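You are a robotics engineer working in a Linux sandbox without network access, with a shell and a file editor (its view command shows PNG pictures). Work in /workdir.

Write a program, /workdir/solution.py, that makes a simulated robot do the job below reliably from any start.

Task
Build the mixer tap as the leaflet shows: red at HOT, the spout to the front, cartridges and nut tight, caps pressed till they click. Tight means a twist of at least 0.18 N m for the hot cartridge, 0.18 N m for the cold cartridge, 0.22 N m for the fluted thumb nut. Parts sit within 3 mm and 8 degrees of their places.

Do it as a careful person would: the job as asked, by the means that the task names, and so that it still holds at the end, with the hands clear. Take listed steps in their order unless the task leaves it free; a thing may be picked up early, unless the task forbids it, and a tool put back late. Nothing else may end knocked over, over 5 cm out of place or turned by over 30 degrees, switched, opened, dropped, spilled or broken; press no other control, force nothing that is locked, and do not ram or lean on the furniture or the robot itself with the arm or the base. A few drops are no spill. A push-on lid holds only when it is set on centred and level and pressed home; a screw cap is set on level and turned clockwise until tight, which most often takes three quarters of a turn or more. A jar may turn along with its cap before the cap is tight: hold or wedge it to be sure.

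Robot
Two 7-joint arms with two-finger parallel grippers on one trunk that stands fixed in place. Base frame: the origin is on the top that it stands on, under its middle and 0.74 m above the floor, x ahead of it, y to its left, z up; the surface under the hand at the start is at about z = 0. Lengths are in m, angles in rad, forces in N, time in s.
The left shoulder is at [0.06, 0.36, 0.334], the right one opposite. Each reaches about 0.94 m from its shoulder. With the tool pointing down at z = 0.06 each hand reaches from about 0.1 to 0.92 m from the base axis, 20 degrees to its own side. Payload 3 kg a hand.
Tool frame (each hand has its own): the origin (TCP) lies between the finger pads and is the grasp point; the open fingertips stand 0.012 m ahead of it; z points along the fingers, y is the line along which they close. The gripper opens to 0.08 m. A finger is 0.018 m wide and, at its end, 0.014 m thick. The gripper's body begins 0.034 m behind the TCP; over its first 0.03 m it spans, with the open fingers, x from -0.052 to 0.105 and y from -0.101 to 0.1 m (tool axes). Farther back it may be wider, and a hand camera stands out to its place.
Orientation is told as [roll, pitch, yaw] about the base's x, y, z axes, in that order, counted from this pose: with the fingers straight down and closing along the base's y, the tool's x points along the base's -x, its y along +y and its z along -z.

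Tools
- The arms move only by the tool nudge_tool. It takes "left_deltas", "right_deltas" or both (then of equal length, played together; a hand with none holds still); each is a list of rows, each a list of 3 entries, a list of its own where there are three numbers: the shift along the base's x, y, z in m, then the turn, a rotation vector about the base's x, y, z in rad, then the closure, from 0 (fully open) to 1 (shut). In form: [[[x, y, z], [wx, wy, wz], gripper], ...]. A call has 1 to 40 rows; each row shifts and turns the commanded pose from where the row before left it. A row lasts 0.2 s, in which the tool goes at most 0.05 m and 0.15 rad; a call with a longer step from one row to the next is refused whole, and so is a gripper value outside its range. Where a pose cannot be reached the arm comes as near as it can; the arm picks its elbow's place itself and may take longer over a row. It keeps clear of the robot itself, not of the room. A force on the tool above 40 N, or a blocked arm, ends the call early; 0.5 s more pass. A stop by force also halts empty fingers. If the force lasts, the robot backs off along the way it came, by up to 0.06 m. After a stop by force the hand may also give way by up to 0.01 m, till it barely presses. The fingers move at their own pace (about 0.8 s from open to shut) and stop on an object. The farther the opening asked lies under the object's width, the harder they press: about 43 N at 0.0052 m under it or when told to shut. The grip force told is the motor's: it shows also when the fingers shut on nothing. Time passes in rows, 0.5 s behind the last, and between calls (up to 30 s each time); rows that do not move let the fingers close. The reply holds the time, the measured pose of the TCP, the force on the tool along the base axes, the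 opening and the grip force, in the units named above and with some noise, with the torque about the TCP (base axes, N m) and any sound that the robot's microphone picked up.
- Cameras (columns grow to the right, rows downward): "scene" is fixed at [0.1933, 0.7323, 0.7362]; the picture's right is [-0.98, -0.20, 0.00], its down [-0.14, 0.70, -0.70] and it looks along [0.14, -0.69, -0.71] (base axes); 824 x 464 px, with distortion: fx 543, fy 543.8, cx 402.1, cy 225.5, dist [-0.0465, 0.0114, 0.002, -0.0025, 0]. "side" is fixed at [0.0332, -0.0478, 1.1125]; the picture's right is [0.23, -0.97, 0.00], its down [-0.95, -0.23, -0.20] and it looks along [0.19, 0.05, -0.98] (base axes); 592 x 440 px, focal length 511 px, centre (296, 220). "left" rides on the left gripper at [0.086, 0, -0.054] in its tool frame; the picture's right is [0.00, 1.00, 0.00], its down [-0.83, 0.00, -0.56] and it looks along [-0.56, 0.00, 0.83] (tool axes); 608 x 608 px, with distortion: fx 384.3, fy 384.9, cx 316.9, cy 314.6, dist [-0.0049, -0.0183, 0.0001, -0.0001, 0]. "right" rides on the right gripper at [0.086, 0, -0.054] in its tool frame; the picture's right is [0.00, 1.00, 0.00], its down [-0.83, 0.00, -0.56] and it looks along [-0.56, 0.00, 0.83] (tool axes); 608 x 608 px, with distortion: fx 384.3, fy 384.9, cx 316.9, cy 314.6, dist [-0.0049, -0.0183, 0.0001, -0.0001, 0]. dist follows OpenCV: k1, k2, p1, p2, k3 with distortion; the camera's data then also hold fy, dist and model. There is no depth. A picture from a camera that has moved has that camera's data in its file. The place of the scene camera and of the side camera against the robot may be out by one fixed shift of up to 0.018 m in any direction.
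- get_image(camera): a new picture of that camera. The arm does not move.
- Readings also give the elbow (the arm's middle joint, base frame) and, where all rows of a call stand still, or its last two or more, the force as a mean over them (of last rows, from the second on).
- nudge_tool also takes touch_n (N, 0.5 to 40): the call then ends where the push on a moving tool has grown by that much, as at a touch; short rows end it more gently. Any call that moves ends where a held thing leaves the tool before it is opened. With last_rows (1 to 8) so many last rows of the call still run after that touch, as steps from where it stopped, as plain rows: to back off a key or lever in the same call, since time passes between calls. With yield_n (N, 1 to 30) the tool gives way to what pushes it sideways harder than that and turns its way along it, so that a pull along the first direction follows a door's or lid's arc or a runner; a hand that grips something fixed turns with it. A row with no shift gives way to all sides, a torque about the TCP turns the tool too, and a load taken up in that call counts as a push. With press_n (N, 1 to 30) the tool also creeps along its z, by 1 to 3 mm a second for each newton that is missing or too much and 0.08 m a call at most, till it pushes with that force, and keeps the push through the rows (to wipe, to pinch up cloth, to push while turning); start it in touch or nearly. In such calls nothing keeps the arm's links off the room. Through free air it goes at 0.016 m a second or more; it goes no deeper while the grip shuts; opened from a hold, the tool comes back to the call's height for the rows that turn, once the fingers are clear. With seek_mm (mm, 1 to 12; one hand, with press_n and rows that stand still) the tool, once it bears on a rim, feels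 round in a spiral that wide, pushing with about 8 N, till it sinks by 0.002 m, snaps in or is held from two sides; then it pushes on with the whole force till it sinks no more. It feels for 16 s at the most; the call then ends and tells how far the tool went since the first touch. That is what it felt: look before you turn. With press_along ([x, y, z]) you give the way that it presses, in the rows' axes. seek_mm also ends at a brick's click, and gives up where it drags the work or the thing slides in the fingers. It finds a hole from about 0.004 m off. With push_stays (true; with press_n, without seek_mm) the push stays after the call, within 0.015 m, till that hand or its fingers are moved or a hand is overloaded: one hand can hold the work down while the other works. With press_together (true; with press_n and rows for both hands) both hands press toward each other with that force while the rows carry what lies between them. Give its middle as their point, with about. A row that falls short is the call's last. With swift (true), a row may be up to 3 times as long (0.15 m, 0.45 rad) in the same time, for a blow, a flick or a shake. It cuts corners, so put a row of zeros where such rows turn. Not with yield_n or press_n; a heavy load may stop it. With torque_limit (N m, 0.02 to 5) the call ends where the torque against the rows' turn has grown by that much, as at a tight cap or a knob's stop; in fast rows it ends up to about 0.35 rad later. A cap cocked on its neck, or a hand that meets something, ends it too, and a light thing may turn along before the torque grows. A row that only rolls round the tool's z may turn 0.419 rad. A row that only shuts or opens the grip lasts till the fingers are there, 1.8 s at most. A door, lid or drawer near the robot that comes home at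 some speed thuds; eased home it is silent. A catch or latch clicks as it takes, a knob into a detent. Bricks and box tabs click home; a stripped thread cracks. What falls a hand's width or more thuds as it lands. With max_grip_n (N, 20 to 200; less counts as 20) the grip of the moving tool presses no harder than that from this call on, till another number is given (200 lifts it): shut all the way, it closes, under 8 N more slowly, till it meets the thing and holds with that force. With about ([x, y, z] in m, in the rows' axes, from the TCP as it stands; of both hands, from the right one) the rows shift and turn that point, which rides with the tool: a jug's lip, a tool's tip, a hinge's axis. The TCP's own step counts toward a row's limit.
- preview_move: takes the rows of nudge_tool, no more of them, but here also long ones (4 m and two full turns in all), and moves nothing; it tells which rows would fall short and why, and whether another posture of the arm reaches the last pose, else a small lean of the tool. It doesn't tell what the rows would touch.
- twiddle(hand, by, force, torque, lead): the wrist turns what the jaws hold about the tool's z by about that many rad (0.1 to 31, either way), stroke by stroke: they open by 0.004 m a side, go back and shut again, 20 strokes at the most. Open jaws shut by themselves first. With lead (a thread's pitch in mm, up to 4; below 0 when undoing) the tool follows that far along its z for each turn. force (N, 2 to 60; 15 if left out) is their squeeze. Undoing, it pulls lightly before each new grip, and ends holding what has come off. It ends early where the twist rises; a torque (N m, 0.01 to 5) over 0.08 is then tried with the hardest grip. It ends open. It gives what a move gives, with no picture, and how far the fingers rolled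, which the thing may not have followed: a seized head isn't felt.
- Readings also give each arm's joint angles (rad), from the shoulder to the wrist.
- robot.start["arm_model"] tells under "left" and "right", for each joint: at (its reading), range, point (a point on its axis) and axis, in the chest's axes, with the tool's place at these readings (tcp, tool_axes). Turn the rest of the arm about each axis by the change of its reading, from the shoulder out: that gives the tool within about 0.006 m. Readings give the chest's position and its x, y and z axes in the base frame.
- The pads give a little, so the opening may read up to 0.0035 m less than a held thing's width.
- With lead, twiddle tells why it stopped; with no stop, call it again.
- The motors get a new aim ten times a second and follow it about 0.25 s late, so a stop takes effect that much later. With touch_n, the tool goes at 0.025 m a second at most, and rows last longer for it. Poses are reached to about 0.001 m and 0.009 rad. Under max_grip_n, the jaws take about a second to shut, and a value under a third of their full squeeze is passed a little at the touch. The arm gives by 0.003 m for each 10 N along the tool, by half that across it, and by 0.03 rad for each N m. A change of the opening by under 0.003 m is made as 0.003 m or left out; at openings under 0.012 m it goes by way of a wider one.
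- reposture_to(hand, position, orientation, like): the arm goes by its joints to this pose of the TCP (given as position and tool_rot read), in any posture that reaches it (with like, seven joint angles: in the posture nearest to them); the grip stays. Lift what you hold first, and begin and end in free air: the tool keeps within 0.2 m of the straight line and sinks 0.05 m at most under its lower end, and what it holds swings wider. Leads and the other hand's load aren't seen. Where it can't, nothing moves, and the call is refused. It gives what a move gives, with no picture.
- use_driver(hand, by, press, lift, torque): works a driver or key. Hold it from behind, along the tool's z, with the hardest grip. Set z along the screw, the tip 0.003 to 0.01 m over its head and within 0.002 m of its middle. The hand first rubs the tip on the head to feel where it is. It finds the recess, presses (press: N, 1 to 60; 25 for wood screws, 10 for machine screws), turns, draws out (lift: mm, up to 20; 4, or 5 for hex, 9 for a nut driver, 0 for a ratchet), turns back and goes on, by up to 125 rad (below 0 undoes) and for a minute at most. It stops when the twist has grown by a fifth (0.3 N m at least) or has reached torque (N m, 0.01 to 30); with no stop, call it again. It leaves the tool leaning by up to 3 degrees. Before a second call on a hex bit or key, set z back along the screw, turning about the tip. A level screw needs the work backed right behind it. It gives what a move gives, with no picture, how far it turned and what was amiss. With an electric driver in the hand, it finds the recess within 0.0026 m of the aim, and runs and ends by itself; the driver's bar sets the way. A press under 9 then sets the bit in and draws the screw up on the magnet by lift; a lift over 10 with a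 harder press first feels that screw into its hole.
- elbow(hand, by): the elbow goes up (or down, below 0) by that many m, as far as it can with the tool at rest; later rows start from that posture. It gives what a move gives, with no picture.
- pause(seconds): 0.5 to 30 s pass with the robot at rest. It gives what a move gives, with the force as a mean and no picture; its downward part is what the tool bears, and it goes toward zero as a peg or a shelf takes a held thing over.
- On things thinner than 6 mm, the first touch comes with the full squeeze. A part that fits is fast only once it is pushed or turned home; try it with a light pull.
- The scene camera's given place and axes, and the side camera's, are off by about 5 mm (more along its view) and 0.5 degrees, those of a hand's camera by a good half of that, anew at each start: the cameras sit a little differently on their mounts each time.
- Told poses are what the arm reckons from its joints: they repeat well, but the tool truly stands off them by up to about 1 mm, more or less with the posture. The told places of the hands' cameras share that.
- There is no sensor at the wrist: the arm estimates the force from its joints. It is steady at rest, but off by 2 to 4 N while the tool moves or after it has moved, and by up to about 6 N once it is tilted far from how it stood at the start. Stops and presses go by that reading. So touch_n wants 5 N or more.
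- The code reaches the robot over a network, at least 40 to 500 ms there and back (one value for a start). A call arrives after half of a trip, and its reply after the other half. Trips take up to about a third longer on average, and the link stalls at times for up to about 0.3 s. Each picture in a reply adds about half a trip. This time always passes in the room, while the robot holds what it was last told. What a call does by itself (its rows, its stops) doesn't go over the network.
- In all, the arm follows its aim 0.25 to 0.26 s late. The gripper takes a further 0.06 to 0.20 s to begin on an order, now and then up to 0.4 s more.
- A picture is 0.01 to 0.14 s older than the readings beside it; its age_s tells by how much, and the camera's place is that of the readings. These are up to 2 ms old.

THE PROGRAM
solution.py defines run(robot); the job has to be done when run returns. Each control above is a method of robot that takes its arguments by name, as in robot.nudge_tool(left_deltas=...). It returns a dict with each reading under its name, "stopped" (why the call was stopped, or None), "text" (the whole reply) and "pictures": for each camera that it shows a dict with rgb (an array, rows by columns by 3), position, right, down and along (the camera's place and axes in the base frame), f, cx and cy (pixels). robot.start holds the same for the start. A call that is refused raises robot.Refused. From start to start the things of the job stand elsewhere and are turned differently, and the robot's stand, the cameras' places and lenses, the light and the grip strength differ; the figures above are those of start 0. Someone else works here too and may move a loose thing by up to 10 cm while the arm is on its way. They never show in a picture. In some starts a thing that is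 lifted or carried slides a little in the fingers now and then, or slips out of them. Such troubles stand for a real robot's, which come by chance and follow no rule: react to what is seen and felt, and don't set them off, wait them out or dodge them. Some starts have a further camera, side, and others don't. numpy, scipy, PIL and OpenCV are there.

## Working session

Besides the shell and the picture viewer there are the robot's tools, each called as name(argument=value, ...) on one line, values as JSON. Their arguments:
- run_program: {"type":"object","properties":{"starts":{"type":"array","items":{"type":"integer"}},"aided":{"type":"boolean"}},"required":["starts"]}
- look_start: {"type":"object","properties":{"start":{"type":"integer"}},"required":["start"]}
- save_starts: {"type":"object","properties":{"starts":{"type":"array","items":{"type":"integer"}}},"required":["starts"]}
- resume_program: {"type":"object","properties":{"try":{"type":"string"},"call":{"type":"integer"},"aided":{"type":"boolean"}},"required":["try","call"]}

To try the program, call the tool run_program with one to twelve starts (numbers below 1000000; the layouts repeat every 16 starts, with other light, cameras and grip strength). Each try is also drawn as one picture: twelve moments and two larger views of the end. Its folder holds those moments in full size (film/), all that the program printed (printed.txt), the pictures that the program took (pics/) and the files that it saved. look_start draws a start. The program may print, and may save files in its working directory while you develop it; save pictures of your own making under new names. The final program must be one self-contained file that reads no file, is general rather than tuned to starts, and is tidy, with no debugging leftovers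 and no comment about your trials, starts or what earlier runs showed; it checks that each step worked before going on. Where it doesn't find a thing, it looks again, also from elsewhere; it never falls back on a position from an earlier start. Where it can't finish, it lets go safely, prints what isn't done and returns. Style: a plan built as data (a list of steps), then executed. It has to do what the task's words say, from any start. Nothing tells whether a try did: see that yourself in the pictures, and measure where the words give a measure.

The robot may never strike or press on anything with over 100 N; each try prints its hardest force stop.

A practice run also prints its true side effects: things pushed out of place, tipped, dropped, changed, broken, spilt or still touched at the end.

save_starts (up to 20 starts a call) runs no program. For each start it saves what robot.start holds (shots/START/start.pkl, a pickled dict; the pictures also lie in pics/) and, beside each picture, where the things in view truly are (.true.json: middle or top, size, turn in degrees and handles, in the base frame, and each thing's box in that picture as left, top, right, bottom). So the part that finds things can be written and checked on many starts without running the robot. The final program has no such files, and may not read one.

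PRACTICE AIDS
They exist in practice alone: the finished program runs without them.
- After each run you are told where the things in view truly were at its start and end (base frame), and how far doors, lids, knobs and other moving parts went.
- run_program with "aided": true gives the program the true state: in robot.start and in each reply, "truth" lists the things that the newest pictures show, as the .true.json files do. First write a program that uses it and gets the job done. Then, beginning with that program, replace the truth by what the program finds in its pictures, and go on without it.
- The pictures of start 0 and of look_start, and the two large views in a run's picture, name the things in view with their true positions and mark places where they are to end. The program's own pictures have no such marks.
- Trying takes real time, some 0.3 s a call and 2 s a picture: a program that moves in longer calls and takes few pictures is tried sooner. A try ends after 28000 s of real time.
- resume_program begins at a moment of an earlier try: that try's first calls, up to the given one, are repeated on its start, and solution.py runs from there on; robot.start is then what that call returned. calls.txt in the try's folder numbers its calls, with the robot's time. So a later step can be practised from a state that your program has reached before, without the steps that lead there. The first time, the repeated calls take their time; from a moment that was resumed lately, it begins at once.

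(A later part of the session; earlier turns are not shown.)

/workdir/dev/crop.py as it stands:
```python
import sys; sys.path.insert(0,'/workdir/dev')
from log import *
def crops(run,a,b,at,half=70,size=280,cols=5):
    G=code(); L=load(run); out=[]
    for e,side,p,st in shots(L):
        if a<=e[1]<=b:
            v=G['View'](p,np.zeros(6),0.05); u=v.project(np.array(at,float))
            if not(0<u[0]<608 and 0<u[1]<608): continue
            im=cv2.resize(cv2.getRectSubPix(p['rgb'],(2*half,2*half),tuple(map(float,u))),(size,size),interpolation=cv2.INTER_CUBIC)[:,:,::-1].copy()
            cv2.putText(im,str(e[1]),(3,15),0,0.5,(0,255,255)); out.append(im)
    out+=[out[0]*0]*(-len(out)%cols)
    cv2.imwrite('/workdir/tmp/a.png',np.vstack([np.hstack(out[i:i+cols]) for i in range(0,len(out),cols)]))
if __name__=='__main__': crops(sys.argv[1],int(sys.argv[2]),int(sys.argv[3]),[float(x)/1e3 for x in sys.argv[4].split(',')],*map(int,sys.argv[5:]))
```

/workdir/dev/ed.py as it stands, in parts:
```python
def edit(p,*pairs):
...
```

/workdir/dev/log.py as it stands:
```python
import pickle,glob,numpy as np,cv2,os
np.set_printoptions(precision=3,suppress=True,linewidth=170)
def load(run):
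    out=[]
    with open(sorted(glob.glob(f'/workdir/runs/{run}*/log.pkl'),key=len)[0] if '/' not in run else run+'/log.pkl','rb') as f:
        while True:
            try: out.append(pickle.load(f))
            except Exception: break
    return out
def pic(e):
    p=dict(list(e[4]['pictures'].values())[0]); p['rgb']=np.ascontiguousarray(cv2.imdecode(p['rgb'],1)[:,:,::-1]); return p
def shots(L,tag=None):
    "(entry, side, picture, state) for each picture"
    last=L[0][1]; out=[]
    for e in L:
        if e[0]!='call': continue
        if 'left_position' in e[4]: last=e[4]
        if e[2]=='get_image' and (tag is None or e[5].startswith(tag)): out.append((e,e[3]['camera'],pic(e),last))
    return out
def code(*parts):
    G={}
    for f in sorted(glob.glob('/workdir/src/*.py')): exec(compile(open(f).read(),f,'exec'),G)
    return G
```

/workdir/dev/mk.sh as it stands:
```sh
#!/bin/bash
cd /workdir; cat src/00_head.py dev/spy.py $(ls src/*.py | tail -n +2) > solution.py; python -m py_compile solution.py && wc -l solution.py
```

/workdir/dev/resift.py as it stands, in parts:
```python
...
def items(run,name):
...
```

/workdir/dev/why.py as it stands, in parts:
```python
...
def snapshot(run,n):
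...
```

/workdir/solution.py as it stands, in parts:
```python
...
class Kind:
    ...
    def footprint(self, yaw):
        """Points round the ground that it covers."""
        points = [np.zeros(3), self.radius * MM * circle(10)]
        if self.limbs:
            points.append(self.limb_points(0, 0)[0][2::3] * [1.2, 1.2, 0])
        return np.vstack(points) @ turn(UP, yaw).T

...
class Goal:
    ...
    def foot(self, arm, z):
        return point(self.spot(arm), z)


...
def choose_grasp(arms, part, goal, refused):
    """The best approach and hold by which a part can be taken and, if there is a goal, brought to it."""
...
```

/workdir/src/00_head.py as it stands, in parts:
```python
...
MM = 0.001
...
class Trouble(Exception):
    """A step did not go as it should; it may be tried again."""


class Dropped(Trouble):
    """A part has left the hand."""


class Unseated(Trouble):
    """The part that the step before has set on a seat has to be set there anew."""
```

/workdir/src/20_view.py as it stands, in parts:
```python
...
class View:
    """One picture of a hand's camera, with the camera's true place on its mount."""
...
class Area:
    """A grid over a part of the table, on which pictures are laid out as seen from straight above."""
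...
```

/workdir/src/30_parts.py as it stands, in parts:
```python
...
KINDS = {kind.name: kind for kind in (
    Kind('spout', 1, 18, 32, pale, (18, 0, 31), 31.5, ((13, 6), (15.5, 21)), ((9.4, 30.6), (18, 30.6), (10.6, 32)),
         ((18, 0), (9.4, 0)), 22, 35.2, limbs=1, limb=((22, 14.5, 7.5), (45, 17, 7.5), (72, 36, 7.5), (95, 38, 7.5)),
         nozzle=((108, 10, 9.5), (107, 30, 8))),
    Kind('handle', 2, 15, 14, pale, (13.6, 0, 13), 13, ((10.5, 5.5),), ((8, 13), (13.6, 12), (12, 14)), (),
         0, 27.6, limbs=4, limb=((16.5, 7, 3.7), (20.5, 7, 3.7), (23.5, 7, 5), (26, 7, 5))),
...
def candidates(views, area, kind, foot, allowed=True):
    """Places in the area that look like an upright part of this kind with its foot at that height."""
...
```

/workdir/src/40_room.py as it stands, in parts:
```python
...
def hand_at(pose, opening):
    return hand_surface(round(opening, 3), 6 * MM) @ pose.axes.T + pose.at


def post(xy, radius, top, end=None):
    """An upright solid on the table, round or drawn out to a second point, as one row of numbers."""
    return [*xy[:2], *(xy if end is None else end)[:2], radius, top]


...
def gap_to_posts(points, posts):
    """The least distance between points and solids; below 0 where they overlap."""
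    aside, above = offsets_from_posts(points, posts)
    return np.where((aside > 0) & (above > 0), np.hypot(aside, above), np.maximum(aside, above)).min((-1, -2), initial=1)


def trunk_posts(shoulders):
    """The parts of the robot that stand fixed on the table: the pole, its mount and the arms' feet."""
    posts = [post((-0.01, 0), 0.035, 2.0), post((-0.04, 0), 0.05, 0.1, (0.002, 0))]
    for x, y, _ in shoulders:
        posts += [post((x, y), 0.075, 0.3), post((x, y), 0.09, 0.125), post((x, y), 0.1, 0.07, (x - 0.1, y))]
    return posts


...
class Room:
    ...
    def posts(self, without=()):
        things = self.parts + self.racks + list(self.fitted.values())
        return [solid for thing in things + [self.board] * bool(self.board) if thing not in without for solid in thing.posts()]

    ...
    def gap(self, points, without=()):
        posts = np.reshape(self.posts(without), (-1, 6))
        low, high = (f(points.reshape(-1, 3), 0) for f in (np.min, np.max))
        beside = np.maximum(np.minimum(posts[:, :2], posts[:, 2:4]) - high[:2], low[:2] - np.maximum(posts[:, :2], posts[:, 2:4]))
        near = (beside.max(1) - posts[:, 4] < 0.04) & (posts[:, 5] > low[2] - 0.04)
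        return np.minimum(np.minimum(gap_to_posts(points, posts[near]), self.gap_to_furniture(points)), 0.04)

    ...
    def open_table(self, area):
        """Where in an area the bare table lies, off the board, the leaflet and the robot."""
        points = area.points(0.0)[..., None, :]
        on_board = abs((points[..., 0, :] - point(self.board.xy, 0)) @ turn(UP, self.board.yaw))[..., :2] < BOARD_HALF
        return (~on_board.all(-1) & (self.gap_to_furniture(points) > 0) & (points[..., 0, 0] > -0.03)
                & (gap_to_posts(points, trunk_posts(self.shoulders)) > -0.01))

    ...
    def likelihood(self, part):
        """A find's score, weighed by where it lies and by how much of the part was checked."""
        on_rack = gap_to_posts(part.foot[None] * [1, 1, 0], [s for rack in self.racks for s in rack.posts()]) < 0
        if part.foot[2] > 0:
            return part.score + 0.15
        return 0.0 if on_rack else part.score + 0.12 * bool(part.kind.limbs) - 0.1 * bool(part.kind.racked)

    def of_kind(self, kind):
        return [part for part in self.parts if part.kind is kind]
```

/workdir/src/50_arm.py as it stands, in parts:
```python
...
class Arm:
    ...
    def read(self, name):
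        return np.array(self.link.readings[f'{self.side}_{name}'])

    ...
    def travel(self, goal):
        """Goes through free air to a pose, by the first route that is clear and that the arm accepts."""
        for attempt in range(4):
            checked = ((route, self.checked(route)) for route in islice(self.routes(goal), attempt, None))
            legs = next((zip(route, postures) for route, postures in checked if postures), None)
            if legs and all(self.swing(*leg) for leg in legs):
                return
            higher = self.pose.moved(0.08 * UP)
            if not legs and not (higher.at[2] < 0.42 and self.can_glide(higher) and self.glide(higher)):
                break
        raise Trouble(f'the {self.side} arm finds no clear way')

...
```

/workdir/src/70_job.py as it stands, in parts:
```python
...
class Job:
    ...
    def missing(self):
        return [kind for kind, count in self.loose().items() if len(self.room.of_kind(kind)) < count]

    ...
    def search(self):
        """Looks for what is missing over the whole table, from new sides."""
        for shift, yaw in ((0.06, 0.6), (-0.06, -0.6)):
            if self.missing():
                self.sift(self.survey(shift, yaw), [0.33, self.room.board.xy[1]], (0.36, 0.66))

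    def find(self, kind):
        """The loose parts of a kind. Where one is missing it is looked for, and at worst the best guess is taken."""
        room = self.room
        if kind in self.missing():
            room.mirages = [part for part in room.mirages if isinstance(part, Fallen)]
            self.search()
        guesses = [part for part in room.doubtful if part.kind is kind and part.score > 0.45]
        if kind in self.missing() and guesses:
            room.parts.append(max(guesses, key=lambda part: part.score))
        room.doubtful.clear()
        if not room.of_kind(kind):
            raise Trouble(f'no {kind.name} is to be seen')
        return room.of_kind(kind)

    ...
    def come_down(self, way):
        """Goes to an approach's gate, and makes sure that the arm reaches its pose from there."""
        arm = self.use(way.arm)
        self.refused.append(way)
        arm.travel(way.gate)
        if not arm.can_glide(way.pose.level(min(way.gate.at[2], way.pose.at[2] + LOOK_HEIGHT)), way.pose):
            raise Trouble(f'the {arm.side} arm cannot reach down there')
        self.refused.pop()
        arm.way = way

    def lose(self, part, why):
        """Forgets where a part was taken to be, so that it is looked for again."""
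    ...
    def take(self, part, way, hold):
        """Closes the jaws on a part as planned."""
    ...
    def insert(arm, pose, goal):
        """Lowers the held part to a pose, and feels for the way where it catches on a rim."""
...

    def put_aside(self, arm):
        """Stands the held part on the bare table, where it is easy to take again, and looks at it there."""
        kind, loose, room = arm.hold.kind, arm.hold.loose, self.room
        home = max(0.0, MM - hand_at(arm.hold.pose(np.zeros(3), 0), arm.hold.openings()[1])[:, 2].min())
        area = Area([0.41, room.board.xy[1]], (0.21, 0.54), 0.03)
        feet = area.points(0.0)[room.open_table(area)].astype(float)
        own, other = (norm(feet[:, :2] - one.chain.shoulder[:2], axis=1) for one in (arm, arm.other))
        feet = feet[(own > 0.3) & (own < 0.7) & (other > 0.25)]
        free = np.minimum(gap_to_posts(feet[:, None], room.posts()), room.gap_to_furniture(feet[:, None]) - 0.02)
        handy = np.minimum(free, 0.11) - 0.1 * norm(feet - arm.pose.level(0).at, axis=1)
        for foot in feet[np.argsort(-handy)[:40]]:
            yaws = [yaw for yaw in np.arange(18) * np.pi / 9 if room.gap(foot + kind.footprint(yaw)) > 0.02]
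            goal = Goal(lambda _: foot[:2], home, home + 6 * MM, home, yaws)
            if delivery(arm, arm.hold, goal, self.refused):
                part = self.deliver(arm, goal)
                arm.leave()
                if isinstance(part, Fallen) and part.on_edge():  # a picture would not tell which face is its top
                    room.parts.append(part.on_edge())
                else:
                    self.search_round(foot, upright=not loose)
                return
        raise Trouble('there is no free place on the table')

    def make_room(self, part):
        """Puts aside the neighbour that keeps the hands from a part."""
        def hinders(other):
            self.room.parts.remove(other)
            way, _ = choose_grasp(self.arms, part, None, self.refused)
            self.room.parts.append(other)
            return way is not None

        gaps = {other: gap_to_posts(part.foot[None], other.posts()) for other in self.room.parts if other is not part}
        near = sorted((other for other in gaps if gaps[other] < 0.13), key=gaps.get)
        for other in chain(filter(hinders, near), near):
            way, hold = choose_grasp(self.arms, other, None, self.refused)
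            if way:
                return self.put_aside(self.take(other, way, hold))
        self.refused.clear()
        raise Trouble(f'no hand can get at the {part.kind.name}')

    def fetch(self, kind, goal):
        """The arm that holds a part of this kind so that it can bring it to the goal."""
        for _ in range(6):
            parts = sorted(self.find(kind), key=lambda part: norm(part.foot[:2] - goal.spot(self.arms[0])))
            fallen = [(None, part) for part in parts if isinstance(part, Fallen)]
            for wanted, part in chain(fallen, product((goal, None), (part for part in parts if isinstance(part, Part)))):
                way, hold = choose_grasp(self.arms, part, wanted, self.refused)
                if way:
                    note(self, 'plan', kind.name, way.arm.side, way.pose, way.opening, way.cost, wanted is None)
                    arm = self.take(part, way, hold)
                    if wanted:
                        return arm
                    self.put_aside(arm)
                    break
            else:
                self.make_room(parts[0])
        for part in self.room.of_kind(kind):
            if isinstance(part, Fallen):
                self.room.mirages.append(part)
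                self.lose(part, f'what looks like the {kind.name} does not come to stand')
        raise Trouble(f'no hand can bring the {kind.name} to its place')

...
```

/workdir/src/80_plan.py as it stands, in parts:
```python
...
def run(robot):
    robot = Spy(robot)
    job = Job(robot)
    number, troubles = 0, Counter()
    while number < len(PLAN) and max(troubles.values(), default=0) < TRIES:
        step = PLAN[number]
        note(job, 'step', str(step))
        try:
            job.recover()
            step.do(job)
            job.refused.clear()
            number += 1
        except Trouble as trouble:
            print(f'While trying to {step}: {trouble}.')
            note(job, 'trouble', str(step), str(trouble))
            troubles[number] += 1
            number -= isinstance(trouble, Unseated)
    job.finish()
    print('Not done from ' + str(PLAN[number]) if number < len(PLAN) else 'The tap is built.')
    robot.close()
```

```bash
cd /workdir && export OMP_NUM_THREADS=1; cat > tmp/q8.py <<'E'
import sys,re; sys.path.insert(0,'dev')
from why import *
run='039_start12'
job=snapshot(run,377); L=load(run); M={e[2]:e[3] for e in L if e[0]=='note' and e[1]=='mount'}
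V=[View(p,M[side],st[side+'_width']) for e,side,p,st in shots(L) if 325<=e[1]<=344]
room=job.room; area=Area([0.33,room.board.xy[1]],(0.36,0.66),1.5*MM)
for p in candidates(V,area,KINDS['bell'],0.0,room.open_table(area)): print((p.foot*1e3).round(),p.score,room.likelihood(p))
E
time python tmp/q8.py; python dev/crop.py 039_start8 618 655 348,80,27 70
```

```text
[303.  13.   0.] 0.9888806939125061 0.9888806939125061
[  64. -257.    0.] 0.731936514377594 0.731936514377594
real	0m1.250s
user	0m1.135s
sys	0m0.144s
```

View /workdir/tmp/a.png

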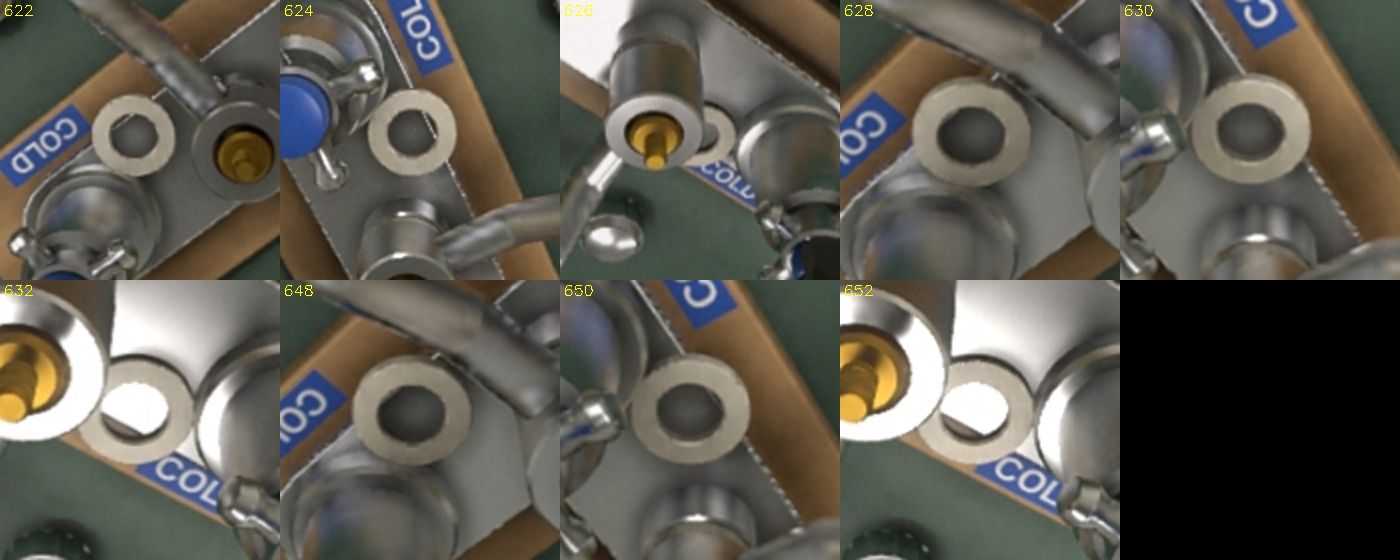

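```bash
cd /workdir && export OMP_NUM_THREADS=1; cat > tmp/e.py <<'E'
import sys; sys.path.insert(0,'dev')
from ed import edit
edit('00_head.py',('''    """A step did not go as it should; it may be tried again."""
''','''    """A step did not go as it should; it may be tried again."""
    weight = 1  # how many of the step's tries it uses up


class OutOfReach(Trouble):
    """An arm cannot make a move as it was planned."""
    weight = 0.25
'''))
edit('50_arm.py',("raise Trouble(f'the {self.side} arm finds no clear way')","raise OutOfReach(f'the {self.side} arm finds no clear way')"))
edit('80_plan.py',("troubles[number] += 1","troubles[number] += trouble.weight"))
edit('40_room.py',('''        on_rack = gap_to_posts(part.foot[None] * [1, 1, 0], [s for rack in self.racks for s in rack.posts()]) < 0
        if part.foot[2] > 0:
            return part.score + 0.15
        return 0.0 if on_rack else part.score + 0.12 * bool(part.kind.limbs) - 0.1 * bool(part.kind.racked)
''','''        if part.foot[2] > 0:
            return part.score + 0.15
        on_rack = gap_to_posts(part.foot[None], [solid for rack in self.racks for solid in rack.posts()]) < 0
        if on_rack or gap_to_posts(part.foot[None], trunk_posts(self.shoulders)) < 0.01:
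            return 0.0
        return part.score + 0.12 * bool(part.kind.limbs) - 0.1 * bool(part.kind.racked)
'''))
edit('70_job.py',("raise Trouble(f'the {arm.side} arm cannot reach down there')","raise OutOfReach(f'the {arm.side} arm cannot reach down there')"),
('''            room.mirages = [part for part in room.mirages if isinstance(part, Fallen)]
            self.search()
''','''            self.search()
            room.mirages = [part for part in room.mirages if isinstance(part, Fallen)]
'''),
('''    def put_aside(self, arm):
        """Stands the held part on the bare table, where it is easy to take again, and looks at it there."""''',
'''    def put_aside(self, arm, spared=()):
        """Stands the held part on the bare table, off some spared ground and easy to take again, and looks at it there."""'''),
("gap_to_posts(feet[:, None], room.posts()), room","gap_to_posts(feet[:, None], [*room.posts(), *spared]), room"),
('''            yaws = [yaw for yaw in np.arange(18) * np.pi / 9 if room.gap(foot + kind.footprint(yaw)) > 0.02]
''','''            covered = {yaw: foot + kind.footprint(yaw) for yaw in np.arange(18) * np.pi / 9}
            yaws = [yaw for yaw, points in covered.items() if min(room.gap(points), gap_to_posts(points, spared)) > 0.02]
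'''),
(('    def make_room(self, part):','    def fetch('),'''    def make_room(self, part):
        """Puts aside a neighbour that keeps the hands from a part."""
        def way_without(*others):
            room.parts = [one for one in everything if one not in others]
            way, _ = choose_grasp(self.arms, part, None, self.refused)
            room.parts = everything
            return way

        room, everything = self.room, self.room.parts
        near = [other for other in everything if other is not part and gap_to_posts(part.foot[None], other.posts()) < 0.16]
        freed = way_without(*near)
        if freed:
            near.sort(key=lambda other: gap_to_posts(hand_at(freed.pose, freed.opening), other.posts()))
            for other in chain(filter(way_without, near), near):
                way, hold = choose_grasp(self.arms, other, None, self.refused)
                if way:
                    return self.put_aside(self.take(other, way, hold), [post(part.foot, 0.14, 1.0)])
        why = f'no hand can get at the {part.kind.name}'
        if not self.refused:
            room.mirages.append(part)
            self.lose(part, why)
        self.refused.clear()
        raise Trouble(why)

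'''))
E
python tmp/e.py && sed -n '/def make_room/,/def fetch/p' src/70_job.py | tail -12; cat dev/ed.py; bash dev/mk.sh; python -c "import ast;ast.parse(open('solution.py').read())"
```

```text
            for other in chain(filter(way_without, near), near):
                way, hold = choose_grasp(self.arms, other, None, self.refused)
                if way:
                    return self.put_aside(self.take(other, way, hold), [post(part.foot, 0.14, 1.0)])
        why = f'no hand can get at the {part.kind.name}'
        if not self.refused:
            room.mirages.append(part)
            self.lose(part, why)
        self.refused.clear()
        raise Trouble(why)

    def fetch(self, kind, goal):
def edit(p,*pairs):
    s=open('/workdir/src/'+p).read()
    for a,b in pairs:
        if isinstance(a,tuple):
            i=s.index(a[0]); j=s.index(a[1],i) if a[1] else len(s); s=s[:i]+b+s[j:]
        else:
            assert s.count(a)==1,(p,a,s.count(a)); s=s.replace(a,b)
    open('/workdir/src/'+p,'w').write(s)
2405 solution.py
```

```bash
cd /workdir && export OMP_NUM_THREADS=1; cat > tmp/e.py <<'E'
import sys; sys.path.insert(0,'dev')
from ed import edit
edit('70_job.py',(('''            room.mirages = [part for part in room.mirages if isinstance(part, Fallen)]
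        guesses''','        room.doubtful.clear()'),'''        if kind in self.missing():
            guesses = [part for part in room.doubtful if part.kind is kind and part.score > 0.45]
            room.parts += sorted(guesses, key=lambda part: part.score)[-1:]
            room.mirages = [part for part in room.mirages if isinstance(part, Fallen)]
'''))
E
python tmp/e.py && sed -n '/def find(/,/-- taking/p' src/70_job.py; bash dev/mk.sh; python -c "import ast;ast.parse(open('solution.py').read())"; rm -rf runs/03[78]*/pics runs/03[78]*/film
```

```text
    def find(self, kind):
        """The loose parts of a kind. Where one is missing it is looked for, and at worst the best guess is taken."""
        room = self.room
        if kind in self.missing():
            self.search()
        if kind in self.missing():
            guesses = [part for part in room.doubtful if part.kind is kind and part.score > 0.45]
            room.parts += sorted(guesses, key=lambda part: part.score)[-1:]
            room.mirages = [part for part in room.mirages if isinstance(part, Fallen)]
        room.doubtful.clear()
        if not room.of_kind(kind):
            raise Trouble(f'no {kind.name} is to be seen')
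        return room.of_kind(kind)

    # -- taking
2405 solution.py
```

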